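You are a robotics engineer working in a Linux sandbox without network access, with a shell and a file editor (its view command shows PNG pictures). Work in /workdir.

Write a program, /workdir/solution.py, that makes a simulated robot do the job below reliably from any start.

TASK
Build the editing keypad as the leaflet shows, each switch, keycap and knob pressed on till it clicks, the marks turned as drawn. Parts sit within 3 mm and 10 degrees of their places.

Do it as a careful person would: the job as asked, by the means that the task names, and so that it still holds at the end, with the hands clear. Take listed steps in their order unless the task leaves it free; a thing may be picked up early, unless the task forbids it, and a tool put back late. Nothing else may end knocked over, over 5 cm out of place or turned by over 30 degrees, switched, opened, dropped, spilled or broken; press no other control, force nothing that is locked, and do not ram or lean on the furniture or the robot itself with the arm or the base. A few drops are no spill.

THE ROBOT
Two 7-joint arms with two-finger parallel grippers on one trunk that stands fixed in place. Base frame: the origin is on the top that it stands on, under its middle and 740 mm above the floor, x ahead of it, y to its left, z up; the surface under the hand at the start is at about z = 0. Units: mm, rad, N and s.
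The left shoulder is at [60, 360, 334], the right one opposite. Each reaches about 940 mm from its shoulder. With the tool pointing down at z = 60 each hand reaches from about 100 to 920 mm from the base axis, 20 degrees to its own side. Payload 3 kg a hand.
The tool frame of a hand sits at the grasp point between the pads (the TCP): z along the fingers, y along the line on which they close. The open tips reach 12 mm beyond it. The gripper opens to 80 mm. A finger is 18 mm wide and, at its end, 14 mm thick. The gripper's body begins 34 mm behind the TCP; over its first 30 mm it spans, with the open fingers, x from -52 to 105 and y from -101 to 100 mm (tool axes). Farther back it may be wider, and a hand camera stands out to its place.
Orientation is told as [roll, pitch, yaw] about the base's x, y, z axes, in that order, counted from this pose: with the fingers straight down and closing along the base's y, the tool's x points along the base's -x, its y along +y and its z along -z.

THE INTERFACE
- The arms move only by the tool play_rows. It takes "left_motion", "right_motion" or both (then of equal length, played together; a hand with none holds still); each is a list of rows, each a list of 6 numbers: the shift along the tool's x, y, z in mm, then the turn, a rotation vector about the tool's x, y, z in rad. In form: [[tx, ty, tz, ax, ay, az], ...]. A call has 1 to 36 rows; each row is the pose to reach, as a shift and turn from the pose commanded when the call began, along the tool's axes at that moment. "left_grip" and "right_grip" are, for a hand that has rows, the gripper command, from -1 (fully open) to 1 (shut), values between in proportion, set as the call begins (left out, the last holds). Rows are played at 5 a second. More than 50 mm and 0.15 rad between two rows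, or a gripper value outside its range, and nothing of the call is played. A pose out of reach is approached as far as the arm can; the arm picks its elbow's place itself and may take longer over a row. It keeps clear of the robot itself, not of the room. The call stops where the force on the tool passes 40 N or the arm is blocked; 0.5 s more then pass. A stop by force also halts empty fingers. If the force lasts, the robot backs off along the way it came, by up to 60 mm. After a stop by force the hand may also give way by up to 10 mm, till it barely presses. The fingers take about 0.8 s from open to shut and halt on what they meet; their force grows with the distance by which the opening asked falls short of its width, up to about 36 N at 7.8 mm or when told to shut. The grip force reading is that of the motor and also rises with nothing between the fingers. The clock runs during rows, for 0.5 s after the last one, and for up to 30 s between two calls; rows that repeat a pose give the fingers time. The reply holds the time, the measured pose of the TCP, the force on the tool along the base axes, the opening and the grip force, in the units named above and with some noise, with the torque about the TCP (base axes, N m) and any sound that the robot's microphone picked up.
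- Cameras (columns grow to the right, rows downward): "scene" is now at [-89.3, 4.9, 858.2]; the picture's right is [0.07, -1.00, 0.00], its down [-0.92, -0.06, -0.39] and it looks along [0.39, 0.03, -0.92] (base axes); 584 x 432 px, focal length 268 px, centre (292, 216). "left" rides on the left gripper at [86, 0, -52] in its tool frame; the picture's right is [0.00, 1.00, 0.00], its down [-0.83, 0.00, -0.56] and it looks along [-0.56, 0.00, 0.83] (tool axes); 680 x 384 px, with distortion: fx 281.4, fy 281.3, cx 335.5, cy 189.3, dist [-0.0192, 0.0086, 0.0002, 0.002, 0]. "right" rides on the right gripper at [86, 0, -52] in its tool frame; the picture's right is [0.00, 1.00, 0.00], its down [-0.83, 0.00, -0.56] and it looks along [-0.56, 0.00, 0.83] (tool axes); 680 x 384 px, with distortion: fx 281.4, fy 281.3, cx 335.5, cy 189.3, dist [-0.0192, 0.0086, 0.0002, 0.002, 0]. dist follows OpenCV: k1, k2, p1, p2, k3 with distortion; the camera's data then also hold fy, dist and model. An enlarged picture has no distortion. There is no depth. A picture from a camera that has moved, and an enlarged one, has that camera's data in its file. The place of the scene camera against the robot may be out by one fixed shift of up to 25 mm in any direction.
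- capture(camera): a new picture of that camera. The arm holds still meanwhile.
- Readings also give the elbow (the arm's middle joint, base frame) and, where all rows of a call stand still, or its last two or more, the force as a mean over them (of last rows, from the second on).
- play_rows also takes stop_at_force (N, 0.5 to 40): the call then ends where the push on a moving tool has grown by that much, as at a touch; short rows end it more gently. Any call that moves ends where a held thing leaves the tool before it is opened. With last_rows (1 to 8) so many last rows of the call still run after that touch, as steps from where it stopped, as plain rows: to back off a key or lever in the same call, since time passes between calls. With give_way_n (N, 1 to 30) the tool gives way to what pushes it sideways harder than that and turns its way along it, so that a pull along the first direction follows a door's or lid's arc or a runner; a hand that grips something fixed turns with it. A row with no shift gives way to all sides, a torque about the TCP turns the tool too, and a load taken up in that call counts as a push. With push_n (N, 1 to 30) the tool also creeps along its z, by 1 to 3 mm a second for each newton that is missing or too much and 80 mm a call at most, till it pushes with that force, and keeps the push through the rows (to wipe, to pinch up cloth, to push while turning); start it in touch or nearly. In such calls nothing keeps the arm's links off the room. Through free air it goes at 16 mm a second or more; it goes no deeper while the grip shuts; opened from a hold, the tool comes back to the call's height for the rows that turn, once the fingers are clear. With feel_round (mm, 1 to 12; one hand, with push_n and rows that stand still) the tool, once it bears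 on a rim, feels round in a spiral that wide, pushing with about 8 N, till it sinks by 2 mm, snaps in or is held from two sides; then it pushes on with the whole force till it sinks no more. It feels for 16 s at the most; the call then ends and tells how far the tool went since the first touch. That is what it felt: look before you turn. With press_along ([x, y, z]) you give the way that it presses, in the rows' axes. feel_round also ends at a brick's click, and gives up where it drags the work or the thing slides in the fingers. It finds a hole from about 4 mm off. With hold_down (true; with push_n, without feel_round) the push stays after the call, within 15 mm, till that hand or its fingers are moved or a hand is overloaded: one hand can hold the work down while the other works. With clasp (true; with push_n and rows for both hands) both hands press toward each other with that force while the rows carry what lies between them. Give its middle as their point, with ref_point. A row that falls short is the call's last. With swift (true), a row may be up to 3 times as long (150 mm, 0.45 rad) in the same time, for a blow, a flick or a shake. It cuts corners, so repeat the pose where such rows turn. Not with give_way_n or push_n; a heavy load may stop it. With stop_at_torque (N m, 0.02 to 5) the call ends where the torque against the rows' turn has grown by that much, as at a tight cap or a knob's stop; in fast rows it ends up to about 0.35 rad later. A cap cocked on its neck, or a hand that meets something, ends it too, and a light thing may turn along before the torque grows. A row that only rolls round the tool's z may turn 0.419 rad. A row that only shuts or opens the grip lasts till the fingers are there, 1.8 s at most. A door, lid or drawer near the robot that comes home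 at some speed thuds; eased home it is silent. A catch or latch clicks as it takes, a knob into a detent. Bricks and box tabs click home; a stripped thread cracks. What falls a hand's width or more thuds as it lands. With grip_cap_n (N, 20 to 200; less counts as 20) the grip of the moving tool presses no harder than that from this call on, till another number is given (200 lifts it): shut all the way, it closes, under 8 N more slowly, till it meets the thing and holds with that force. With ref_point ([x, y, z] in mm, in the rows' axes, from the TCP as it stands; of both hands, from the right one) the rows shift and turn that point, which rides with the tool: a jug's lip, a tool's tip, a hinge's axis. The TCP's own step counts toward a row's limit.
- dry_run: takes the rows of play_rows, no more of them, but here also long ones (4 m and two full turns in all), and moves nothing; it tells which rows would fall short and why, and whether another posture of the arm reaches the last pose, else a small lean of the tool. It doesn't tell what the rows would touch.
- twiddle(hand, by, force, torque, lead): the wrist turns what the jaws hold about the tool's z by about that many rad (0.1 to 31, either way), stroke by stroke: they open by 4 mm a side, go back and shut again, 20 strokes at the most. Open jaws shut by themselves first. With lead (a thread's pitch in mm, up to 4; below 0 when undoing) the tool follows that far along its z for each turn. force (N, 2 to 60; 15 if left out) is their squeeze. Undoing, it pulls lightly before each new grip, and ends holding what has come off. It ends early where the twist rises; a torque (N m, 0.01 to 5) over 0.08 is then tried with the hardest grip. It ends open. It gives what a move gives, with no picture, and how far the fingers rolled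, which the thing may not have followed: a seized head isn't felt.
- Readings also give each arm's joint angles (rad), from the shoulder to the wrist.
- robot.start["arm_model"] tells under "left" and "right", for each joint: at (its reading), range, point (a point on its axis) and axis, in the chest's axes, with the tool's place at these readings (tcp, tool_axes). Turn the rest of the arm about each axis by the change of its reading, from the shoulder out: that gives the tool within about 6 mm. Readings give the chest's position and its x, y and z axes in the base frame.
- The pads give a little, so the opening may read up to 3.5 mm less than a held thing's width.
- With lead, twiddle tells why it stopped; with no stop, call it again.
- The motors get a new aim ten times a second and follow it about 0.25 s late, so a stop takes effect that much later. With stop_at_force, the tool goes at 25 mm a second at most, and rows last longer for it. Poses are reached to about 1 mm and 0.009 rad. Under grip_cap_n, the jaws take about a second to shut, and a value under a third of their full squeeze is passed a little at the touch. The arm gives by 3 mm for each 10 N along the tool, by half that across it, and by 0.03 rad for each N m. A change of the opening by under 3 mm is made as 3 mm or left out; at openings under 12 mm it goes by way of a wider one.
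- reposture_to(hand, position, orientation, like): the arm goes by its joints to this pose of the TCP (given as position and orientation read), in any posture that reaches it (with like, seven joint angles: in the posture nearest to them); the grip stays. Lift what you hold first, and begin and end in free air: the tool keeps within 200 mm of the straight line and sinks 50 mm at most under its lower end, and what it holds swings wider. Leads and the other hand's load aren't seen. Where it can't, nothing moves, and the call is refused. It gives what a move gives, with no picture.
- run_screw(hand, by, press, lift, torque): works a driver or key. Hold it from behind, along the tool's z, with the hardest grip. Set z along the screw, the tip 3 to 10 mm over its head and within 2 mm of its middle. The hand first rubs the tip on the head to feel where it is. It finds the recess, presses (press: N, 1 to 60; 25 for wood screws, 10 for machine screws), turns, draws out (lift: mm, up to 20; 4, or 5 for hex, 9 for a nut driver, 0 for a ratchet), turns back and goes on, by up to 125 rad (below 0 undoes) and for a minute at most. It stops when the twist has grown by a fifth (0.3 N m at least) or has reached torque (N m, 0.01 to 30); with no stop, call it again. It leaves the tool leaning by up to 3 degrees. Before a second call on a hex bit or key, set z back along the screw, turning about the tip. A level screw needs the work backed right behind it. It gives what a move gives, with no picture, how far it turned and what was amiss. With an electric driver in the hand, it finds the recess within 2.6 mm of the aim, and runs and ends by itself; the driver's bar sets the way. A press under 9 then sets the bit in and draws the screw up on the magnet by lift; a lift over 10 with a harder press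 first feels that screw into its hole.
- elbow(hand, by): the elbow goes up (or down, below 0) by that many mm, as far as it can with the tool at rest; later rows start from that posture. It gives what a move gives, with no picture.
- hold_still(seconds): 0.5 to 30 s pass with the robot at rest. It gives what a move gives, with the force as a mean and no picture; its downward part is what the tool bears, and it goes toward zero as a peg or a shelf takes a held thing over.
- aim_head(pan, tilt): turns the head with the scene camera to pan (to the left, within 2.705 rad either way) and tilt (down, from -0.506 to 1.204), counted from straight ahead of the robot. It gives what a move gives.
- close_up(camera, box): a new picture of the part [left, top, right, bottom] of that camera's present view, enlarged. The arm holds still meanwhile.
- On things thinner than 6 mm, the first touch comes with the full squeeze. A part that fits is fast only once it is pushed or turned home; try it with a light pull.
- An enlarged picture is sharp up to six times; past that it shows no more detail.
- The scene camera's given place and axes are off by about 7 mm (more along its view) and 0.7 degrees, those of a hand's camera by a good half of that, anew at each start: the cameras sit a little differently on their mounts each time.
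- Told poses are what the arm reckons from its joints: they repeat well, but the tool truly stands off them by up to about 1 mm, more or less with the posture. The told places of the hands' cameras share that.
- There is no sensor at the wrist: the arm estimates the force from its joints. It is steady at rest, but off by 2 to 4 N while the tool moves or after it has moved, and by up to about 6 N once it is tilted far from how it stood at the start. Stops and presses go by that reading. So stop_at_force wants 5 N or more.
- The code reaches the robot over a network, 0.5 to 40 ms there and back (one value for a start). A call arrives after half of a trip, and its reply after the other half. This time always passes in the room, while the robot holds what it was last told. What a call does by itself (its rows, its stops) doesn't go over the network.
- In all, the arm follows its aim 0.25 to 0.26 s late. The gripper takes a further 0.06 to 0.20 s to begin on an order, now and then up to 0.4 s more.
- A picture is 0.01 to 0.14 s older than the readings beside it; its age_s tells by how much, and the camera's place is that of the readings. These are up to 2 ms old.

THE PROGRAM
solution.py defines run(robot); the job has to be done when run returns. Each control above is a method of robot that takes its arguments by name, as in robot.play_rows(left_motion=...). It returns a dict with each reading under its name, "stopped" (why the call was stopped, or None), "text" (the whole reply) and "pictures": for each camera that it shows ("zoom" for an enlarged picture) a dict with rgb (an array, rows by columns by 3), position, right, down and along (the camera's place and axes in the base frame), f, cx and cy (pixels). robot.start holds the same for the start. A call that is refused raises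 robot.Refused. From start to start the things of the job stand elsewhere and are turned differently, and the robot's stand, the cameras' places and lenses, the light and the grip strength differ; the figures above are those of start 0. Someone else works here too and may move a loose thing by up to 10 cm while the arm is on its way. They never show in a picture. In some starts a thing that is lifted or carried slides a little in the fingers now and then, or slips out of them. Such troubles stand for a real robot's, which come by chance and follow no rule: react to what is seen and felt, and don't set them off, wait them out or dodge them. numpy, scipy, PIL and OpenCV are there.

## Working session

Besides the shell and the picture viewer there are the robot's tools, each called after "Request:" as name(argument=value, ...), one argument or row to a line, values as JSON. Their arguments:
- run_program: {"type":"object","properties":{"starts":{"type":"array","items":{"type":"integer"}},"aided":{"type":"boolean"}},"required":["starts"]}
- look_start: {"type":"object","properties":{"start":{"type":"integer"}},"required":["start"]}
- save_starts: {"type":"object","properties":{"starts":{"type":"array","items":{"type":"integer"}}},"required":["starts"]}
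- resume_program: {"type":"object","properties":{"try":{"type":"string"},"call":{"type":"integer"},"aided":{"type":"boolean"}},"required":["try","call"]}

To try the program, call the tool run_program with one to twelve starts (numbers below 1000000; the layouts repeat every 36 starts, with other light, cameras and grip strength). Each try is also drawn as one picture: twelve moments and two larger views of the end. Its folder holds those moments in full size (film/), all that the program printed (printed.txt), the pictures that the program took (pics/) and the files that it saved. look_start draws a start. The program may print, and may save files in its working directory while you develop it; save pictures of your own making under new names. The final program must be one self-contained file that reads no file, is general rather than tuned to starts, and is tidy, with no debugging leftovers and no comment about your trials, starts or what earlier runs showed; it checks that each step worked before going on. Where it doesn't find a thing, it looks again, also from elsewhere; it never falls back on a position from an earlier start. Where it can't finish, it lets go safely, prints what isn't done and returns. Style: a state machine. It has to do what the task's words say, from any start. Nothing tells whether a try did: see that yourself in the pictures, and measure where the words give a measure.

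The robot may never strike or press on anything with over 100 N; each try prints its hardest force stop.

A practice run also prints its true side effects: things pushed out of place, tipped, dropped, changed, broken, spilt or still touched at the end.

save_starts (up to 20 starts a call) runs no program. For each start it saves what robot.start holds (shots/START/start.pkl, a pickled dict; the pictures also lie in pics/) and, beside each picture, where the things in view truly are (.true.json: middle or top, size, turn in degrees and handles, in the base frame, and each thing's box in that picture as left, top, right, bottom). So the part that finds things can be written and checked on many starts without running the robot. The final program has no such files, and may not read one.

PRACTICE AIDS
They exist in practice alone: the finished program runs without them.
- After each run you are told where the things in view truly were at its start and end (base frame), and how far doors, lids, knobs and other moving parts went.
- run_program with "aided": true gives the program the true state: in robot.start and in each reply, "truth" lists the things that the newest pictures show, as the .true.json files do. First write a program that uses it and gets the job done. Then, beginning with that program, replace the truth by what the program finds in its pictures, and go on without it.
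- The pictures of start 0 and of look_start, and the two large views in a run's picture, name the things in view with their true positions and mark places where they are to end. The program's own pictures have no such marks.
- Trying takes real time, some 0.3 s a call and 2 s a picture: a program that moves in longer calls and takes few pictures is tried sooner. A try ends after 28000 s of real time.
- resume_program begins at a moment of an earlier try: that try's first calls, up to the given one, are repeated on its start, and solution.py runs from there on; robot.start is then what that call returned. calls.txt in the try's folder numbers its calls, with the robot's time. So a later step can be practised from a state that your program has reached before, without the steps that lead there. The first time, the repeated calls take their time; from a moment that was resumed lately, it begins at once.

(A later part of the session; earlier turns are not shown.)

```bash
cd /workdir; cat src/70_plans* src/75_crew*
```

```text
# ---------------------------------------------------------------- plans

PLAY = 7.5  # how much wider than a part the fingers open for it
PITCHES = (-0.5, 0.85)  # beyond these the camera or the back of the hand meets the table
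# Ways to lean the hand: its pitch; how far it stays from the part's middle, away from its camera; and how far
# it stays to one side, as a share of what the open fingers allow, so that one of them sweeps the part in.
LEANS = [(pitch, short, 0) for pitch, short in ((0, 0), (0, 4), (0, -4), (-0.3, -2), (0.35, 2), (0.6, 4))]
LEANS += [(pitch, short, side) for pitch, short in ((-0.5, -4), (-0.5, -7), (-0.6, -8), (0.85, 6), (0.85, 10))
          for side in (0, 0.5, -0.5, 1, -1)]
SKEWS = (0, 0.2, -0.2, 0.4, -0.4, 0.6, -0.6)


class Grip:
    """A way to take something: the tool's stance, the thing's width between the fingers, and how far it lies
    from their middle. They open to `gape` to take it, and to `opening` to let it go."""

    def __init__(self, at, width, aside=0.0, awkwardness=0.0):
        self.at, self.width, self.aside, self.awkwardness = at, width, aside, awkwardness
        self.opening, self.gape = width + PLAY, width + PLAY + 2 * abs(aside)

    def holding(self, pose):
        """Where a thing that lies at this pose will be in the tool's axes once the fingers have shut."""
        return (pose_of(self.at).inverse() @ pose).moved((0, -self.aside, 0))


def grips(points, yaws, tips, skews=(0,), leans=LEANS):
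    """Grips on the body that the points span, with the tool at about one of these yaws and the finger tips
    at one of these heights; the upright and square ones first."""
    found, middle = [], (points.min(0) + points.max(0))[:2] / 2
    for yaw, skew in itertools.product(yaws, skews):
        ahead, across = turn((0, 0, yaw + skew))[:2, :2].T
        width = np.ptp(points[:, :2] @ across)
        for (pitch, short, side), z in itertools.product(leans, tips):
            aside, height = side * (80 - PLAY - width) / 2, z + TIPS * np.cos(pitch) + 9 * abs(np.sin(pitch))
            awkwardness = abs(pitch) + 2 * abs(skew) + 0.005 * short ** 2 + 0.5 * abs(side) + 0.15 * abs(z - tips[0])
            at = stance((*middle + short * ahead - aside * across, height), yaw + skew, pitch)
            found.append(Grip(at, width, aside, awkwardness))
    return sorted(found, key=lambda grip: grip.awkwardness)


def part_grips(part, plain=False):
    """Grips that close on two opposite sides of a part, however it lies; if `plain`, only upright, square ones."""
    kind, axes = part.kind, part.pose.R.T
    if kind.period:
        sides = [axis for axis in axes if abs(axis[2]) < 0.72]
    else:
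        sides = disc(1)[:12] if abs(axes[2, 2]) > 0.9 else [np.cross(axes[2], UP), axes[2]]
    yaws = [np.arctan2(side[1], side[0]) + flip for side in sides for flip in (QUARTER, -QUARTER)]
    if plain:
        return grips(part.pose(kind.points), yaws, [kind.tips], leans=LEANS[:1])
    points = part.pose(kind.points)
    tips = {kind.tips, 0.8} if part.standing else np.arange(part.bottom + 1.2, points[:, 2].max() - 6, 2.5)
    return grips(points, yaws, sorted(tips, reverse=part.standing), SKEWS if len(sides) < 3 else (0,))


class Job:
    """One carry: the arm takes the part with this grip to the stance `goal`, over a slot or on a free spot.
    Without a part, it slides the case by its shafts."""

    def __init__(self, part, grip, goal, slot=None):
        self.part, self.grip, self.goal, self.slot = part, grip, goal, slot
        self.held = part and grip.holding(part.pose)
        self.way, self.tries = None, 0

    def follow(self, part):
        """Moves the grip to where a standing part has been seen to be."""
        shift, yaw = part.pose.p - self.part.pose.p, part.pose.yaw - self.part.pose.yaw
        yaw = wrap(yaw, part.kind.period) if part.kind.period and self.slot else 0
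        self.grip.at = self.grip.at + np.r_[shift[:2], 0, yaw, 0]
        self.part = part


class Planner:
    """Finds ways and jobs for one arm that keep clear of the bench and that the arm can reach."""

    def __init__(self, arm, bench):
        self.arm, self.bench = arm, bench
        self.setbacks = []  # the stances in which something went wrong

    def mistrust(self, at):
        return sum(np.linalg.norm((at - bad)[:2]) < 12 and abs(wrap(at[3] - bad[3])) + abs(at[4] - bad[4]) < 0.25
                   for bad in self.setbacks)

    def reaches(self, at, strain=55.0):
        """Whether a stance lies within the span of the arm and the turn of its wrist, with at most this strain,
        and keeps the forearm well over the bench."""
        wrist = self.arm.wrist(at)
        return (np.linalg.norm(wrist) < 700 - 70 * abs(at[4]) and wrist[2] + SHOULDER_Z > 105
                and abs(self.arm.twist(at)) < 2.75 and self.arm.strain(hover(at)) < strain and self.mistrust(at) < 2)

    def fits(self, at, opening, spare=None, strain=55.0):
        return self.reaches(at, strain) and self.bench.room(at, opening, spare) > 0

    def easiest(self, stances):
        """Those of the stances that the open hand fits in; first the ones that don't strain the arm."""
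        return sorted((at for at in stances if self.fits(at, 80)), key=lambda at: max(0, self.arm.strain(at)))

    def way(self, goal, before=()):
        """Waypoints to above `goal`, from where the arm is or from the end of the path `before`; or None."""
        arm, over = self.arm, hover(goal)
        start = before[-1] if before else arm.at
        hub = np.r_[arm.ready[:2], max(start[2], over[2])]
        swing = np.linspace(*[(arm.bearing(at), arm.wound(at)[3]) for at in (start, over)], 5)
        paths = [[over], [np.r_[hub, start[3:]], np.r_[hub, goal[3:]], over],
                 [arm.porch(bearing, yaw, 150) for bearing, yaw in swing] + [over]]
        traces = [[start] + arm.trace(path, 30, 0.2, start) for path in paths]
        least = min(0, self.bench.room(start, 40) - 1)
        for path, trace in sorted(zip(paths, traces), key=lambda pair: max(0, *map(arm.strain, pair[1])) // 15):
            if all(self.bench.room(at, 40) > least for at in trace):
                trouble = arm.trouble([*before, *path, goal])
                if trouble: log("      x", arm.side, goal, len(path), str(trouble)[:150])  #DBG
                if not trouble:
                    return path
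        return None

    def viewpoints(self, point, height):
        """Stances from which the hand's camera looks down on a point, each from another side."""
        outward = Pose.flat(*point[:2], height, self.arm.bearing(point))
        for yaw in outward.yaw + self.arm.sign * np.array([0, -1.9, 1.5, -1, -2.8]):
            stances = [stance(outward((beyond, aside, 0)), yaw, pitch) for beyond, aside, pitch in (
                (0, 0, 0.15), (50, 0, 0), (50, 0, 0.5), (-50, 0, 0.15), (0, 60, 0), (0, -60, 0), (110, 0, 0.3))]
            yield from self.easiest(stances)[:1]

    def over_slot(self, slot, case, margin=0.0):
        """The stances in which the fingers can bring a part into a slot: they close across the rows."""
        position = case((*slot.home.p[:2], slot.rim + slot.kind.tips + TIPS))
        stances = [stance(position, case.yaw + yaw) for yaw in (0, np.pi)]
        return [at for at in stances if self.reaches(at, -margin) and self.bench.hand_room(at, 30) > margin]

    def fitting(self, slots):
        """Jobs that take a standing part straight to one of these slots, the handiest first."""
        arm, case, choices = self.arm, self.bench.case, []
        takes = [(part, grip) for part in self.bench.parts if part.standing and part.kind.group == slots[0].kind.group
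                 for grip in part_grips(part, plain=True) if self.fits(grip.at, grip.gape, part, 15)]
        for rank, slot in enumerate(slots):
            for goal, (part, grip) in itertools.product(self.over_slot(slot, case), takes):
                yaw, period = part.pose.yaw + goal[3] - grip.at[3], part.kind.period
                if part.kind is slot.kind and (not period or abs(wrap(yaw - case.yaw, period)) < 0.1):
                    turns = np.abs(np.diff([arm.wound(at)[3] for at in (arm.at, grip.at, goal)])).sum()
                    cost = (rank + turns + 0.3 * abs(arm.twist(goal)) + np.linalg.norm((grip.at - goal)[:2]) / 200
                            + 5 * (self.mistrust(grip.at) + self.mistrust(goal)))
                    choices.append((cost, Job(part, grip, goal, slot)))
        return [job for _, job in sorted(choices, key=lambda choice: choice[0])]

    def landings(self, part, held, opening, pitch, spots):
        """Stances of this pitch that set a held part on one of the spots; best are those that are easy for
        the wrist and leave the part turned as it is to sit."""
        found = []
        for rank, spot in enumerate(spots):
            for yaw in self.bench.case.yaw + np.arange(4) * QUARTER:
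                tool = tool_pose((0, 0, 0), yaw, pitch)
                lowest = min((tool @ held)(part.kind.points)[:, 2].min(), tool(hand_points(opening))[:, 2].min() - 0.5)
                at = stance((*spot - (tool @ held)(part.kind.middle)[:2], -lowest), yaw, pitch)
                if self.fits(at, opening + 4, part, 0):
                    askew = abs(wrap((tool @ held).yaw - self.bench.case.yaw, part.kind.period or 1e-3)) > 0.8
                    found.append((abs(self.arm.twist(at)) + 0.7 * rank + 2 * askew, at))
        return [at for _, at in sorted(found, key=lambda entry: entry[0])]

    def shifting(self, part, spots):
        """Jobs that bring a part to one of these spots, and as far toward upright as the hand can roll it."""
        choices = []
        for grip in part_grips(part):
            axis = pose_of(grip.at).R.T @ part.pose.R[:, 2]
            pitch = np.clip(np.arctan2(axis[0], -axis[2]), *PITCHES) if abs(axis[1]) < 0.8 else grip.at[4]
            tilt = np.arccos(np.clip(tool_pose((0, 0, 0), 0, pitch).R[2] @ axis, -1, 1))
            strain = max(0, self.arm.strain(hover(grip.at)))
            choices.append((grip.awkwardness + 3 * tilt + 2 * self.mistrust(grip.at) + strain / 30, grip, pitch))
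        for _, grip, pitch in sorted(choices, key=lambda choice: choice[0]):
            if self.fits(grip.at, grip.gape, part):
                for goal in self.landings(part, grip.holding(part.pose), grip.opening, pitch, spots)[:2]:
                    yield Job(part, grip, goal)

    def sliding(self, target):
        """Jobs that slide the case to this pose by both its shafts, or else by one."""
        case, leans = self.bench.case, [lean for lean in LEANS if not lean[2]]
        ends = [case(at_height(disc(3, 8) + spot, SHAFT_Z)) for spot in SHAFTS]
        choices = grips(np.vstack(ends), (case.yaw, case.yaw + np.pi), [PLATE_Z + 5], leans=leans)
        for end in ends:
            choices += grips(end, np.arange(12) * np.pi / 6, [PLATE_Z + 5], leans=leans)
        for grip in choices:
            grip.opening = grip.gape = grip.gape + 5
            goal = stance_of(target @ case.inverse() @ pose_of(grip.at))
            if self.fits(grip.at, grip.gape) and self.reaches(goal) and self.bench.hand_room(goal, grip.gape) > 0:
                yield Job(None, grip, goal)

    def first_possible(self, jobs):
        """The first of the jobs for which the arm has a way to the thing and on to the goal."""
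        ways, refusals = {}, collections.Counter()
        for job in itertools.islice(jobs, 400):
            at, goal = job.grip.at.tobytes(), job.goal.tobytes()
            if refusals[goal] < 2 and len(ways) < 60:
                job.way = ways[at] = ways[at] if at in ways else self.way(job.grip.at)
                if job.way and self.way(job.goal, job.way + [job.grip.at, job.way[-1]]):
                    return job
                refusals[goal] += bool(job.way)
                if job.way and job.slot:
                    self.setbacks.append(job.goal)
        return None


# ---------------------------------------------------------------- looking round

HAND_LEEWAY = np.array([4, 4, 7, 0.01, 0.01, 0.01, 10, 10, 1.0, 0.002, 0.002, 0.05])
SCENE_LEEWAY = np.array([20, 20, 20, 0.012, 0.012, 0.012, 0.01, 0.01, 0.01, 1e-5, 1e-5, 1e-5])
HIDDEN_ZONE = np.array([220.0, 400.0, 0.0])  # the left shoulder stands between this and the scene camera


class Crew:
    """The two arms, of which one works while the other is parked, and the looks that they take at the bench."""

    def __init__(self, robot):
        self.robot = robot
        self.arms = [Arm(robot, "left"), Arm(robot, "right")]
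        self.bench = Bench([arm.shoulder for arm in self.arms])
        self.planners = {arm: Planner(arm, self.bench) for arm in self.arms}
        self.arm, self.scene_fix = None, np.zeros(6)

    @property
    def planner(self):
        return self.planners[self.arm]

    def arms_for(self, point):
        """The working arm first, and alone while it holds something; else the one at the handier distance."""
        arms = [self.arm] if self.arm and self.arm.holding else self.arms
        return sorted(arms, key=lambda arm: (arm is not self.arm, abs(np.linalg.norm(arm.shoulder - point[:2]) - 430)))

    def go(self, goal, **options):
        """Brings the working arm over a stance; tells whether it got there."""
        way = self.planner.way(goal)
        return bool(way) and self.arm.move(*way, rest=1, **options)

    def go_ready(self):
        """Brings the working arm to the middle of the table, with its elbow up."""
        arm = self.arm
        arm.rise()
        if not (self.go(arm.ready) or self.go(arm.porch(arm.bearing(arm.at), arm.at[3], arm.ready[2]))):
            arm.rise(arm.ready[2])
        arm.reposture(arm.ready)

    def use(self, arm):
        """Parks the working arm and brings in this one, or none; tells whether there is one fit for work."""
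        if self.arm and (arm is not self.arm or arm.slouches):
            self.go_ready()
        if arm is not self.arm:
            if self.arm:
                self.arm.reposture(self.arm.park)
            self.arm = arm
            if arm:
                arm.reposture(arm.ready)
        return bool(arm) and (arm.calibrated or self.calibrate_hand() or self.calibrate_hand())

    def scene(self, box=None):
        if box is None:
            return View(self.robot.capture(camera="scene")["pictures"]["scene"], self.scene_fix)
        return View(self.robot.close_up(camera="scene", box=box)["pictures"]["zoom"], self.scene_fix)

    def views_of(self, point, height, margin, count):
        """Up to `count` pictures of `margin` mm round a point, from different sides and this high over it."""
        for arm in self.arms_for(point):
            for at in self.planners[arm].viewpoints(point, point[2] + height):
                if count and self.use(arm) and self.go(at, opening=None if arm.holding else 80):
                    count -= 1
                    yield arm.look([point], margin)

    def measure_case(self, view, height=1.0, tilt=0.002):
        """Finds the case in a picture, where it was or else, if it shows whole, anywhere near.
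        Returns the pose at which it shows."""
        shape, case = case_shape(self.bench.slots), self.bench.case
        found = fit_case(view, shape, [case], height, tilt)
        if not found:
            guesses = [guess for guess in guess_case(view, case.p, (110, 110))
                       if view.inside(view.project(guess(at_height(SOCKETS, PLATE_Z)))).all()]
            found = fit_case(view, shape, guesses, height, tilt)
        if found:
            log("    case", found.p, float(np.degrees(found.yaw)), found.p - case.p)  #DBG
            self.bench.case = Pose.flat(*found.p, found.yaw)
        return found

    def look_at_case(self):
        return any(self.measure_case(view) for view in self.views_of(self.bench.case.p, 170, 300, 4))

    def calibrate_hand(self):
        """Looks at the case from several stances to learn how the working hand's camera sits.
        What the first pass over the pictures has learnt helps the second to find the case in all of them."""
        arm, bench, views = self.arm, self.bench, []
        for z, yaw, pitch in ((160, 0, 0), (100, 1.5, 0), (90, 0, 0.5), (110, 0, -0.35), (150, -1.5, 0), (90, -2.9, 0)):
            yaw = arm.bearing(bench.case.p) + arm.sign * yaw
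            offsets = np.vstack([(0, 0), disc(45, 8), disc(90, 8)])
            stances = [stance((*bench.case.p[:2] + offset, z), yaw, pitch) for offset in offsets]
            if any(self.go(at) for at in self.planner.easiest(stances)[:3]):
                views.append(arm.look())
        case = bench.case
        for scatter in (60, 6):
            sightings = [(view, self.measure_case(view, 5.0, 0.01)) for view in views]
            sightings = [(view, seen) for view, seen in sightings if seen]
            if len(sightings) > 2:
                case = min((seen for _, seen in sightings), key=lambda one: sum(apart(one, seen) for _, seen in sightings))
                sightings = [(view, seen) for view, seen in sightings if apart(case, seen) < scatter]
            level = Pose.flat(*case.p[:2], 0, case.yaw)
            fixed = len(sightings) > 2 and calibrate(sightings, case_shape(bench.slots), level, HAND_LEEWAY)
            arm.fix, case = fixed or (arm.fix, level)
            log("    fix", arm.side, len(sightings), arm.fix[:3], np.degrees(arm.fix[3:]), case.p, float(np.degrees(case.yaw)), float(np.degrees(case.tilt)), bool(fixed))  #DBG
            bench.case, arm.calibrated = Pose.flat(*case.p, case.yaw), bool(fixed)
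            for view in views:
                view.camera = view.told.nudged(arm.fix)
        return arm.calibrated

    def scan_table(self):
        """Goes over the table piece by piece with the scene camera, taking in the standing parts.
        Returns the places where others may lie."""
        self.use(None)
        bench, whole, size = self.bench, self.scene(), np.array([104, 77])
        self.measure_case(self.scene(zoom_box(whole, bench.case(at_height(CASE_RIM, PLATE_Z)), 60)))
        corners = whole.project(at_height(rectangle(-30, 600, -460, 600), 0))
        low, high = np.maximum(corners.min(0), 0), np.minimum(corners.max(0), whole.size)
        views = [self.scene([int(value) for value in (*corner, *corner + size)])
                 for corner in grid(low, high - size, size - 12)]
        for view in views:
            bench.note(view, *footprint(view))
        log("    parts", [(part.kind.name[:5], *map(int, part.pose.p[:2])) for part in bench.parts], [kind.name for kind in bench.missing()])  #DBG
        return [suspect for view in views for suspect in bench.suspects(view, *footprint(view), 4.0)]

    def scan_round(self, point, height, half, count):
        """Like scan_table, round one point and with the hands' cameras."""
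        suspects = []
        for view in self.views_of(point, height, half, count):
            self.bench.note(view, point, (half, half))
            if not self.bench.missing():
                return []
            suspects += self.bench.suspects(view, point, (half, half))
        return suspects

    def scans(self, lost_at, sure):
        """The suspects of one scan after another, the most promising scans first."""
        self.look_at_case()
        yield [(1.0, lost_at)] * sure
        yield self.scan_round(lost_at, 135, 140, 1)
        yield self.scan_round(self.bench.case((0, 0, PLATE_Z)), 100, 120, 3)
        yield self.scan_table()
        spots = at_height(grid((40, -380), (480, 520), 150), 0)
        for spot in [HIDDEN_ZONE] + sorted(spots, key=lambda spot: np.linalg.norm(spot - lost_at)):
            yield self.scan_round(spot, 135, 120, 1)

    def examine(self, point, poorest):
        """Looks closely at a suspect place and takes in what lies there; tells whether that was a missing part."""
        bench, lack, views, odd = self.bench, len(self.bench.missing()), [], []
        near = point + grid((-21, -21, -15), (21, 21, 21), 3)
        for view in self.views_of(point, 85, 38, 3):
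            bench.note(view, point, (25, 25))
            if len(bench.missing()) < lack:
                return True
            odd.append(bench.oddness(view, point, 50, 1.5).at(near))
            log("      odd", odd[-1].max())  #DBG
            view.screens += bench.solids()
            views.append(view)
        if len(views) < 2:
            return False
        centre = near[np.sum(odd, 0).argmax()]
        middles = bench.vacant(centre + grid((-9, -9, -9), (9, 9, 9), 1))
        kinds = {kind.group: kind for kind in bench.missing()}.values() if len(middles) else ()
        parts = [find_fallen(views, centre, middles, kind) for kind in kinds]
        log("      examined", point, centre, [(part.kind.name, part.middle, round(part.bottom, 1), round(np.degrees(np.arccos(part.pose.R[2, 2]))), round(part.score, 2)) for part in parts])  #DBG
        parts = [part for part in parts if part.score > poorest and bench.supports(part)]
        if parts:
            bench.add([max(parts, key=lambda part: part.score)])
        return bool(parts)

    def hunt(self, lost_at, sure, faintest, poorest):
        """Looks for the missing parts till one turns up; tells whether one did. It starts at `lost_at`,
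        and with a close look if it is `sure` of that place."""
        lack, examined = len(self.bench.missing()), []
        for suspects in self.scans(lost_at, sure):
            if len(self.bench.missing()) < lack:
                return True
            suspects = sorted(suspects, key=lambda suspect: -suspect[0])
            log("    suspects", [(round(s, 2), *map(int, p)) for s, p in suspects[:6]])  #DBG
            for strength, point in suspects[:5]:
                if strength > faintest and all(np.linalg.norm(point - other) > 18 for other in examined):
                    examined.append(point)
                    if self.examine(point, poorest):
                        return True
        return False
```

```bash
cd /workdir; cat src/80_builder*
```

```text
# ---------------------------------------------------------------- the state machine

IN_HAND = np.array([1.5, 1.5, 1.0, 0.015, 0.015, 0.05])
# For the first and the later searches: the faintest suspect that is followed up, and the poorest fit that is believed.
STANDARDS = ((0.15, 0.7), (0.08, 0.6), (0.04, 0.48))
PATIENCE = 24  # how many plans in a row may fail to fill a slot


class Builder(Crew):
    """Each state does one step, checks it, and returns the next state."""

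    def __init__(self, robot):
        super().__init__(robot)
        self.job, self.fresh, self.clue = None, [], (HIDDEN_ZONE, False)
        self.plans, self.searches, self.surveys = 0, 0, 0

    def run(self):
        state = self.clear_view
        while state:
            log(state.__name__, max(arm.time for arm in self.arms))  #DBG
            if max(arm.time for arm in self.arms) > TIME_CAP and state == self.choose: state = self.finish  #DBG
            try:
                state = state()
            except self.robot.Refused as refusal:
                print("The robot refused a call:", refusal)
                state = None if state == self.finish else self.finish
        undone = [slot.name for slot in self.bench.empty_slots()]
        print("Not done: " + ", ".join(undone) if undone else "The keypad is built.")

    def setback(self, at, state):
        self.planner.setbacks.append(at)
        return state

    # ---- getting to know the bench

    def clear_view(self):
        for arm in self.arms:
            arm.move(np.r_[min(arm.at[0], 400), arm.at[1:]])
            arm.reposture(arm.park)
        self.robot.aim_head(pan=0.0, tilt=1.2)
        return self.find_case

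    def find_case(self):
        """Finds the case with the scene camera and then with a hand's, and learns from it how both sit."""
        self.use(None)
        self.plans += 1
        bench, whole, shape = self.bench, self.scene(), case_shape(self.bench.slots)
        bench.leaflet = find_leaflet(whole)
        for guess in guess_case(whole, np.array([280.0, 60.0]), (220, 360)):
            bench.case, box = guess, zoom_box(whole, guess(at_height(CASE_RIM, PLATE_Z)), 15)
            before = fit_case(self.scene(box), shape, [guess], 20.0)
            if (before or self.plans > 1) and self.look_at_case():
                break
        else:
            return self.find_case if self.plans < 4 else self.finish
        self.use(None)
        close = self.scene(box)
        after = before and fit_case(close, shape, [before], 20.0)
        fixed = after and apart(before, after) < 2 and calibrate([(close, after)], shape, bench.case, SCENE_LEEWAY)
        if not fixed or np.linalg.norm(fixed[0][:3]) > 50:
            return self.find_case if self.plans < 4 else self.survey
        self.scene_fix = fixed[0]
        bench.leaflet, bench.leaflet_margin = find_leaflet(self.scene()), 9.0
        log("    scene", self.scene_fix[:3], np.degrees(self.scene_fix[3:]), "leaflet", bench.leaflet.p, float(np.degrees(bench.leaflet.yaw)))  #DBG
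        return self.survey

    def survey(self):
        """Looks the whole table over, and forgets what was thought to be there or to be out of reach."""
        self.surveys, self.searches, self.bench.parts = self.surveys + 1, 0, []
        self.scan_table()
        for planner in self.planners.values():
            planner.setbacks.clear()
        return self.choose

    def search(self):
        """Looks for the missing parts. One that turns out to sit in its slot only needs a push."""
        bench, known = self.bench, list(self.bench.parts)
        self.searches = 0 if self.hunt(*self.clue, *STANDARDS[self.searches]) else self.searches + 1
        self.clue = (self.clue[0], False)
        self.fresh = [part for part in bench.parts if part not in known]
        for part, slot in itertools.product(self.fresh, bench.empty_slots()):
            if bench.sits_in(part, slot):
                bench.parts.remove(part)
                for arm in self.arms_for(part.middle):
                    for goal in self.planners[arm].over_slot(slot, bench.case):
                        if self.use(arm) and self.go(goal):
                            self.job = Job(part, Grip(goal, part.kind.width), goal, slot)
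                            return self.push_home
        return self.choose

    # ---- planning

    def case_target(self):
        """Where to slide the case so that a hand gets at each empty slot; None if it is well placed."""
        def in_reach(case, margin):
            return all(any(planner.over_slot(slot, case, margin) for planner in self.planners.values())
                       for slot in self.bench.empty_slots())

        if in_reach(self.bench.case, 0):
            return None
        return next((case for margin in (20, 5) for case in self.bench.case_places() if in_reach(case, margin)), None)

    def choices(self):
        """What could be done next, the most pressing first, each as a function that gives a planner's jobs."""
        bench, slots = self.bench, self.bench.next_slots()

        def shifts(parts, cases=()):
            return [lambda planner, part=part: planner.shifting(part, bench.free_spots(part, cases)) for part in parts]

        fallen = [part for part in bench.parts if not part.standing]
        yield from shifts(fallen + bench.neighbours(fallen))
        target = self.case_target()
        if target:
            yield from shifts(bench.in_the_way(target), [target]) or [lambda planner: planner.sliding(target)]
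        yield lambda planner: planner.fitting(slots)
        wanted = [part for part in bench.parts if part.standing and any(slot.kind is part.kind for slot in slots)]
        yield from shifts(wanted + bench.neighbours(wanted))

    def choose(self):
        """Picks the next job and the arm for it."""
        bench = self.bench
        self.plans += 1
        if not bench.empty_slots() or self.plans > PATIENCE:
            return self.finish
        if bench.missing() and self.searches < len(STANDARDS) and all(part.standing for part in bench.parts):
            return self.search
        for choice in self.choices():
            for arm in self.arms_for(bench.case.p):
                worth_it = any(choice(self.planners[arm])) and self.use(arm)
                self.job = worth_it and self.planner.first_possible(choice(self.planner))
                if self.job:
                    log("  JOB", arm.side, self.job.part.kind.name if self.job.part else "case", self.job.grip.at, "->", self.job.slot and self.job.slot.name, self.job.goal, len(self.job.way))  #DBG
                    return self.approach if self.job.part else self.slide
        return self.survey if self.surveys < 4 else self.finish

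    # ---- moving things

    def close_on(self, grip):
        """Lowers the fingers round a thing and shuts them; tells whether they hold it."""
        arm = self.arm
        if not (arm.move(raised(grip.at, 24), step=15) and arm.creep(grip.at, (10, 0), (1.2, 1.2, 0.5))):
            if arm.pose.p[2] - grip.at[2] > 2:
                return False
            arm.move(at_level(arm.at, arm.pose.p[2] + 0.7))
        arm.grip(0)
        log("    gripped", arm.pose.p[2] - grip.at[2], arm.width)  #DBG
        return arm.holding and 0.65 * grip.width < arm.width < grip.opening - 3

    def release(self, height=CARRY):
        self.arm.grip(self.job.grip.opening)
        self.arm.rise(height)

    def slide(self):
        """Takes the case by its shafts and slides it over the table."""
        arm, job, before = self.arm, self.job, self.bench.case
        there = arm.move(*job.way, rest=1, opening=job.grip.gape) and self.measure_case(arm.look())
        if there and apart(before, self.bench.case) > 3:
            return self.choose
        if there and self.close_on(job.grip):
            arm.move(raised(arm.at, 1.5))
            arm.move(raised(job.goal, 1.5), rest=1, step=5, stop_at_force=18)
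            arm.touch_down(job.goal[2] + 0.5)
            moved = arm.pose @ pose_of(job.grip.at).inverse() @ before
            self.bench.case = Pose.flat(*moved.p[:2], before.p[2], moved.yaw)
        self.release(90)
        self.look_at_case()
        for each in self.arms:
            each.calibrated = False
        return self.setback(job.grip.at, self.choose)

    def approach(self):
        """Goes over the part and looks whether it is still there."""
        arm, job, bench, part, planned = self.arm, self.job, self.bench, self.job.part, self.job.grip.at
        if not arm.move(*job.way, rest=1, opening=job.grip.gape):
            return self.setback(job.grip.at, self.choose)
        found = part.standing and bench.recognise(arm.look([part.middle], 32), part)
        if found:
            log("    seen", found.pose.p - part.pose.p, found.score)  #DBG
            job.follow(found)
        elif part.standing and part not in self.fresh:
            log("    not there")  #DBG
            return self.lose
        for at in (job.grip.at, planned):
            if apart(pose_of(at), pose_of(job.grip.at), 10) < 2 and not arm.trouble([at]):
                job.grip.at = at
                if bench.room(at, job.grip.gape, job.part) > -1:
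                    return self.take
        return self.setback(planned, self.choose)

    def take(self):
        arm, job = self.arm, self.job
        if not self.close_on(job.grip):
            self.release()
            return self.lose
        job.held = arm.pose.inverse() @ job.part.pose
        job.held.p[1] = job.grip.holding(job.part.pose).p[1]
        self.bench.forget(job.part)
        return self.carry

    def lose(self):
        """The part isn't where it was thought to be, and the ones next to it may have been moved as well."""
        for part in [self.job.part] + self.bench.neighbours([self.job.part]):
            self.bench.forget(part)
        self.clue = (self.job.part.middle, True)
        return self.setback(self.job.grip.at, self.choose)

    def carry(self):
        arm, job = self.arm, self.job
        if arm.rise(hover(arm.at)[2]) and not self.planner.way(job.goal):
            self.go_ready()
        if arm.stopped or not self.go(job.goal, step=25) or not arm.holding:
            return self.mishap
        return self.aim if job.slot else self.set_down

    def mishap(self):
        """The part has left the fingers, or can't be brought to its goal."""
        arm, job = self.arm, self.job
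        arm.move(arm.at, rest=2)
        log("    MISHAP", arm.width, arm.pose.p)  #DBG
        if not arm.holding:
            self.clue = (arm.pose.p * (1, 1, 0), False)
            arm.rise(100)
            return self.choose
        self.planner.setbacks.append(job.goal)
        job.slot, job.tries = None, job.tries + 1
        if job.tries > 9:
            job.goal = at_level(arm.at, job.grip.at[2])
            return self.set_down
        spots = self.bench.free_spots(job.part)
        goals = self.planner.landings(job.part, job.held, job.grip.opening, job.goal[4], spots)
        job.goal = next((goal for goal in goals if self.planner.way(goal)), job.grip.at)
        return self.carry

    def set_down(self):
        """Lowers the part till it touches, lets go and looks how it stands."""
        arm, job = self.arm, self.job
        if arm.creep(job.goal, (6,), 3.0):
            arm.touch_down(job.goal[2] - 0.3)
        middle = (arm.pose @ job.held)(job.part.kind.middle)
        self.release()
        self.fresh, self.clue = self.bench.note(arm.look([middle], 32), middle, (40, 40)), (middle, True)
        log("    set down", middle, [(part.kind.name, part.pose.p) for part in self.fresh])  #DBG
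        return self.choose

    # ---- fitting a part

    def aim(self):
        """Measures how the part sits in the fingers and where its slot is, and brings the two together."""
        arm, job, slot, kind = self.arm, self.job, self.job.slot, self.job.slot.kind
        view = arm.look([arm.pose(job.held.p) + 6 * UP], 15)
        pose, edges = fit([view], kind.shape, view.tool @ job.held, IN_HAND, (2.5, 1.2, 0.6, 0.5))
        held = view.tool.inverse() @ pose
        log("    held", held.p - job.held.p, np.degrees(job.held.step_to(held)[3:]), agreement(edges, pose, kind is not KNOB), agreement(edges, pose, False), held.p)  #DBG
        if likeness(kind, pose, edges) < 0.67 or pose.tilt > 0.08 or abs(held.p[0]) > 4:
            return self.mishap
        view = arm.look()
        view.screens.append((kind.body, pose))
        job.tries += 1
        if not self.measure_case(view):
            return self.carry if job.tries < 4 and self.look_at_case() and arm.holding else self.mishap
        case = self.bench.case
        yaw = arm.pose.yaw + wrap(case.yaw - (pose if kind.period else arm.pose).yaw, kind.period or np.pi)
        job.goal = stance(case((*slot.home.p[:2], slot.rim)) - tool_pose((0, 0, 0), yaw)(held.p), yaw)
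        if job.tries > 5 or self.bench.room(job.goal, job.grip.opening) < -0.5 or arm.trouble([job.goal]):
            return self.mishap
        if apart(pose_of(hover(job.goal)), arm.pose) > 15:
            return self.carry
        job.held = held
        if not arm.move(raised(job.goal, 9), step=15):
            return self.mishap
        arm.creep(job.goal, (6, 4, 2), (0.45, 0.45, 1.0), held.p)
        return self.press if arm.holding and arm.pose.p[2] < job.goal[2] + 4 else self.mishap

    def press(self):
        """Sets the part on its slot with a light touch, rubs it into the opening if need be, and pushes.
        The fingers meet the plate before a switch is home, so that is only started here."""
        arm, job, slot = self.arm, self.job, self.job.slot
        rim, partly = job.goal[2], slot.kind is SWITCH
        depth = min(2.6, job.held.p[2] - TIPS - 0.6) if partly else slot.rim - slot.home.p[2] + 1.5

        def entered():
            return arm.clicked or arm.pose.p[2] < rim - depth

        arm.clicked = False
        arm.touch_down(rim - 5)
        log("    touch", rim - arm.pose.p[2], arm.clicked, depth)  #DBG
        for radius, force in ((0, 22), (1.2, 25), (2.3, 28), (3.4, 31)):
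            if (radius or partly) and arm.holding and not entered():
                arm.circle(min(rim - min(depth + 2, 4), arm.pose.p[2] - 1), radius)
                log("    circle", rim - arm.pose.p[2], arm.clicked, arm.force, arm.pose.p[:2] - job.goal[:2])  #DBG
            if not partly and arm.holding and not entered() and arm.pose.p[2] < rim - 1.1:
                arm.touch_down(rim - depth - 0.55 * force, force)
                log("    push", rim - arm.pose.p[2], arm.clicked, arm.force)  #DBG
        if not entered():
            job.tries += 1
            return self.aim if arm.rise(hover(job.goal)[2]) and arm.holding else self.mishap
        job.goal[:2] = arm.pose.p[:2]
        self.release(CARRY if arm.clicked else rim + slot.kind.top - slot.kind.tips + 2)
        return self.check if arm.clicked else self.push_home

    def push_home(self):
        """Pushes on top of the part with the shut fingers till it clicks."""
        arm, job, slot = self.arm, self.job, self.job.slot
        home = self.bench.case.p[2] + slot.home.p[2] + slot.kind.top + TIPS
        arm.clicked = False
        arm.move(at_level(job.goal, home + 6), step=15)
        arm.grip(0)
        for force in (22, 32):
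            if not arm.clicked:
                arm.touch_down(home - 14, force)
                log("    home", arm.pose.p[2] - home, arm.clicked, arm.force)  #DBG
                level = arm.pose.p[2]
                arm.rise(home + 3)
        arm.move(at_level(arm.at, CARRY + 10), rest=1, opening=job.grip.opening)
        if arm.clicked or level < home + 0.7:
            return self.check
        self.clue = (self.bench.middle_of(slot), True)
        return self.choose

    def check(self):
        """Looks whether the part sits in its slot as the leaflet shows. In doubt, it finds the case anew
        and looks from other sides."""
        bench, slot = self.bench, self.job.slot
        slot.filled = True
        if not bench.shows(self.arm.look([bench.middle_of(slot)], 20), slot):
            views = self.views_of(bench.middle_of(slot), 85, 20, 3) if self.look_at_case() else []
            slot.filled, self.clue = any(bench.shows(view, slot) for view in views), (bench.middle_of(slot), True)
        self.plans = 0 if slot.filled else self.plans
        return self.choose

    def finish(self):
        """Puts down whatever is still held and takes the hands away."""
        arm = self.arm
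        if arm and arm.holding:
            self.go(self.job.grip.at)
            arm.touch_down(self.job.grip.at[2])
            self.release()
        self.use(None)
        return None


def run(robot):
    Builder(robot).run()
```

```bash
cd /workdir; cat src/45_fallen*; cat dev/x_drop.py; cat dev/dbg.py; cat dev/build.sh; cat dev/brief.py
```

```text
# ---------------------------------------------------------------- finding fallen parts

def edge_field(image, faint):
    """For each pixel, how clear an edge it lies on, and that times the cosine and sine of twice the edge's angle.
    Edges with the slope `faint` count half."""
    logs = cv2.GaussianBlur(np.log(image + 20), (0, 0), 0.8)
    dx, dy = (cv2.Sobel(logs, -1, *way, scale=0.125) for way in ((1, 0), (0, 1)))
    field = np.stack([dx * dx + dy * dy, dx * dx - dy * dy, 2 * dx * dy], -1).sum(2)
    return field / (field[..., :1] + faint ** 2)


class Oddness:
    """Where a view shows edges of all directions close together that none of the known (solid, pose) pairs,
    grown by `slack` mm, accounts for."""

    DENSITY = 1.2

    def __init__(self, view, centre, half, known, slack):
        self.view, self.centre = view, centre
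        image, seen = view.flatten(Pose(centre), half, self.DENSITY)
        self.middle = (np.array(seen.shape) - 1) / 2
        y, x = (np.indices(seen.shape).reshape(2, -1) - self.middle[:, None]) / self.DENSITY
        covered = view.hidden(view.along_rays(centre + np.c_[x, y, 0 * x], 0), known + view.screens, slack)
        field = edge_field(image, 0.12) * (seen & ~covered.reshape(seen.shape))[..., None]
        field = cv2.GaussianBlur(field, (0, 0), 7 * self.DENSITY, borderType=cv2.BORDER_CONSTANT)
        self.map = field[..., 0] - np.hypot(field[..., 1], field[..., 2])

    def at(self, points):
        offsets = (self.view.along_rays(points, self.centre[2]) - self.centre)[:, 1::-1]
        return ndimage.map_coordinates(self.map, (offsets * self.DENSITY + self.middle).T, order=1)


def attitudes(turned):
    """Rotations that cover, to about 10 degrees, all the ways in which a part can lie."""
    heights = np.linspace(1, -1, 160)
    spins = [0] if turned else np.arange(6) * QUARTER / 6
    return [Rotation.from_euler("ZYZ", (2.4 * k, np.arccos(z), spin)).as_matrix()
            for k, z in enumerate(heights) for spin in spins]


class Silhouettes:
    """Scores, in one view, the outlines of a shape at many small shifts from a point."""

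    DENSITY, SPAN, HALF = 1.5, 18, 42

    def __init__(self, view, point, shifts):
        ray = point - view.camera.p
        self.distance = np.linalg.norm(ray)
        across = np.cross(view.camera.R[:, 1], ray)
        across /= np.linalg.norm(across)
        self.plane = Pose(point, np.c_[across, np.cross(ray, across) / self.distance, ray / self.distance])
        image, seen = view.flatten(self.plane, self.HALF / self.DENSITY, self.DENSITY)
        field = edge_field(image, 0.045)[..., 1:] * seen[..., None]
        self.windows = np.lib.stride_tricks.sliding_window_view(field, (2 * self.SPAN + 1,) * 2, (0, 1))
        self.moves = np.clip(np.round(self.project(shifts)).astype(int) + self.SPAN, 0, 2 * self.SPAN)

    def project(self, offsets):
        local = offsets @ self.plane.R
        return self.DENSITY * local[:, :2] / (1 + local[:, 2:] / self.distance)

    def scores(self, clouds):
        """For each shift, how well the outlines of these clouds of points (counted from the point) lie on edges."""
        total, length = 0.0, 0.0
        for cloud in clouds:
            hull = cv2.convexHull(self.project(cloud).astype(np.float32))[:, 0] @ (1, 1j)
            hull = np.r_[hull, hull[0]]
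            run = np.r_[0, np.cumsum(np.abs(np.diff(hull)))]
            outline = np.interp(np.linspace(0, run[-1], int(run[-1] / 3) + 2), run, hull)
            sides, middles = np.diff(outline), (outline[1:] + outline[:-1]) / 2
            doubled = -sides ** 2 / np.abs(sides)
            columns, rows = np.round([middles.real, middles.imag]).astype(int) + self.HALF - self.SPAN
            total += np.tensordot(np.c_[doubled.real, doubled.imag].astype(np.float32), self.windows[rows, columns])
            length += run[-1]
        return total[self.moves[:, 1], self.moves[:, 0]] / length


def find_fallen(views, point, middles, kind):
    """The part of this kind, however it lies, that best fits several close views of a point.
    Its middle is at one of `middles`."""
    shape, shifts = kind.blank, middles - point
    judges, guesses = [Silhouettes(view, point, shifts) for view in views], []
    for axes in attitudes(shape.turned):
        clouds = [(solid.points - kind.middle) @ axes.T for solid in shape.solids]
        scores = sum(judge.scores(clouds) for judge in judges)
        guesses.append((scores.max(), Pose(point + shifts[scores.argmax()] - axes @ kind.middle, axes)))
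    parts = []
    for _, guess in sorted(guesses, key=lambda guess: -guess[0])[:16]:
        pose, edges = fit(views, shape, guess, np.array([3, 3, 3, 0.3, 0.3, 0.3]), (1.8, 1.2, 0.8, 0.5))
        parts.append(Part(kind, pose, np.mean([edge.support(pose) for edge in edges] or [0])))
    return max(parts, key=lambda part: part.score)
TIME_CAP = 2200


class Clumsy(Builder):
    def carry(self):
        arm, job = self.arm, self.job
        chance = {"switch": 0.22, "keycap": 0.25, "knob": 0.6}[job.part.kind.group]
        if job.slot and not job.tries and self.rng.random() < chance and self.quota[job.part.kind.group] > 0:
            self.quota[job.part.kind.group] -= 1
            arm.rise(hover(arm.at)[2])
            way = self.planner.way(job.goal)
            if way:
                trace = arm.trace(way, 10, 0.06)
                near = [k for k, at in enumerate(trace) if np.linalg.norm((at - job.goal)[:2]) < 70]
                k = self.rng.choice(near) if self.rng.random() < 0.65 else self.rng.integers(len(trace))
                k = max(0, k - 2)
                if k: arm.move(*trace[:k:3], trace[k])
                arm.move(*trace[k:k + 5], opening=job.grip.opening + 6, step=15)
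                log("    FORCED", arm.pose.p)
                arm.grip(0)
                return self.mishap
        return super().carry()


def run(robot):
    builder = Clumsy(robot)
    builder.rng = np.random.default_rng(int(robot.start["pictures"]["scene"]["rgb"].sum()))
    builder.quota = {"switch": 2, "keycap": 3, "knob": 2}
    builder.run()


np.set_printoptions(precision=2, suppress=True, linewidth=200)
LOG = []


def log(*items):
    LOG.append(" ".join(f"{i:.2f}" if isinstance(i, float) else str(i) for i in items))
    with open("log.txt", "a") as f:
        f.write(LOG[-1] + "\n")
TIME_CAP = 1300
#!/bin/bash
# dev build keeps the #DBG lines; "final" drops them
cd /workdir
if [ "$1" = final ]; then cat src/*.py | grep -v '#DBG' > solution.py
else cat src/*.py dev/dbg.py $1 > solution.py; fi
python -m pyflakes solution.py 2>/dev/null; python -c "import solution"
import sys,re
# one line per job; with a second argument, only the jobs in which something unusual happened
def num(s): return re.findall(r'-?\d+\.?\d*',s)
def brief(run,odd=False):
    line='';t=0;nx=0;out=[];cr=''
    for l in open(run+'/log.txt').read().split('\n'):
        w=l.split()
        if not w: continue
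        if not l.startswith(' '):
            t=w[1]
            if w[0] not in('choose','approach','take','carry','aim','press','check','set_down','push_home','mishap','clear_view'): line+=' <'+w[0]+'>'
            continue
        if w[0]=='x': nx+=1
        elif w[0]=='JOB':
            out.append(line); m=re.match(r'\s*JOB (\w)\w* (\w+)[^[]*\[(.*?)\] -> (.*?) \[',l); a=[float(v) for v in m[3].split()]
            line=f"{float(t):.0f}{f' x{nx}' if nx else ''} {m[1]} {m[2][:4]}({a[0]:.0f},{a[1]:.0f}{f',{a[4]:.1f}' if a[4] else ''})>{m[4].replace('switch ','s').replace('knob ','k')[:3]}"; nx=0
        elif w[0]=='gripped': line+=f' z{float(w[1]):.1f} w{float(w[2]):.1f}'
        elif w[0]=='held': n=[float(v) for v in num(l)]; line+=f' h{n[0]:.1f},{n[2]:.1f}/{n[6]:.1f}'
        elif w[0] in('touch','push','circle','home'): line+=f' {w[0][0].upper()}{float(w[1]):.1f}{"*" if w[2]=="True" else ""}'
        elif w[0]=='after': n=[float(v) for v in num(l)]; line+=f' a{(n[0]**2+n[1]**2)**.5:.1f}/{n[-1]:.1f}'
        elif w[0]=='not': line+=' <GONE>'
        elif w[0]=='MISHAP': line+=' <DROP>' if float(w[1])<3 else ' <ASIDE>'
        elif w[0]=='FORCED': line+=' <FORCED>'
        elif w[0]=='examined': m=re.findall(r"\('(\w+)[^,]*, array\(\[(.*?)\]\), [a-z.64(]*(-?[\d.]+)\)?, (\d+), [a-z.64(]*([\d.]+)",l); line+=' E['+';'.join(f"{k[:2]} z{b} t{a} {s}" for k,p,b,a,s in m)+']'
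        elif w[0]=='suspects': line+=' S'
        elif w[0]=='ASTRAY': line+=' <ASTRAY>'
        elif w[0]=='.' and ('40 N' in l or 'passed' in l or 'block' in l or 'overload' in l): line+=' <!!>'
    out.append(line+f' end {t}')
    return [o for o in out if not odd or '<' in o or 'Non' in o]
if __name__=='__main__':
    import glob
    for r in sorted(glob.glob(sys.argv[1]),key=lambda r:int(r.split('start')[1])): print('==',r); print('\n'.join(brief(r,len(sys.argv)>2)))
```

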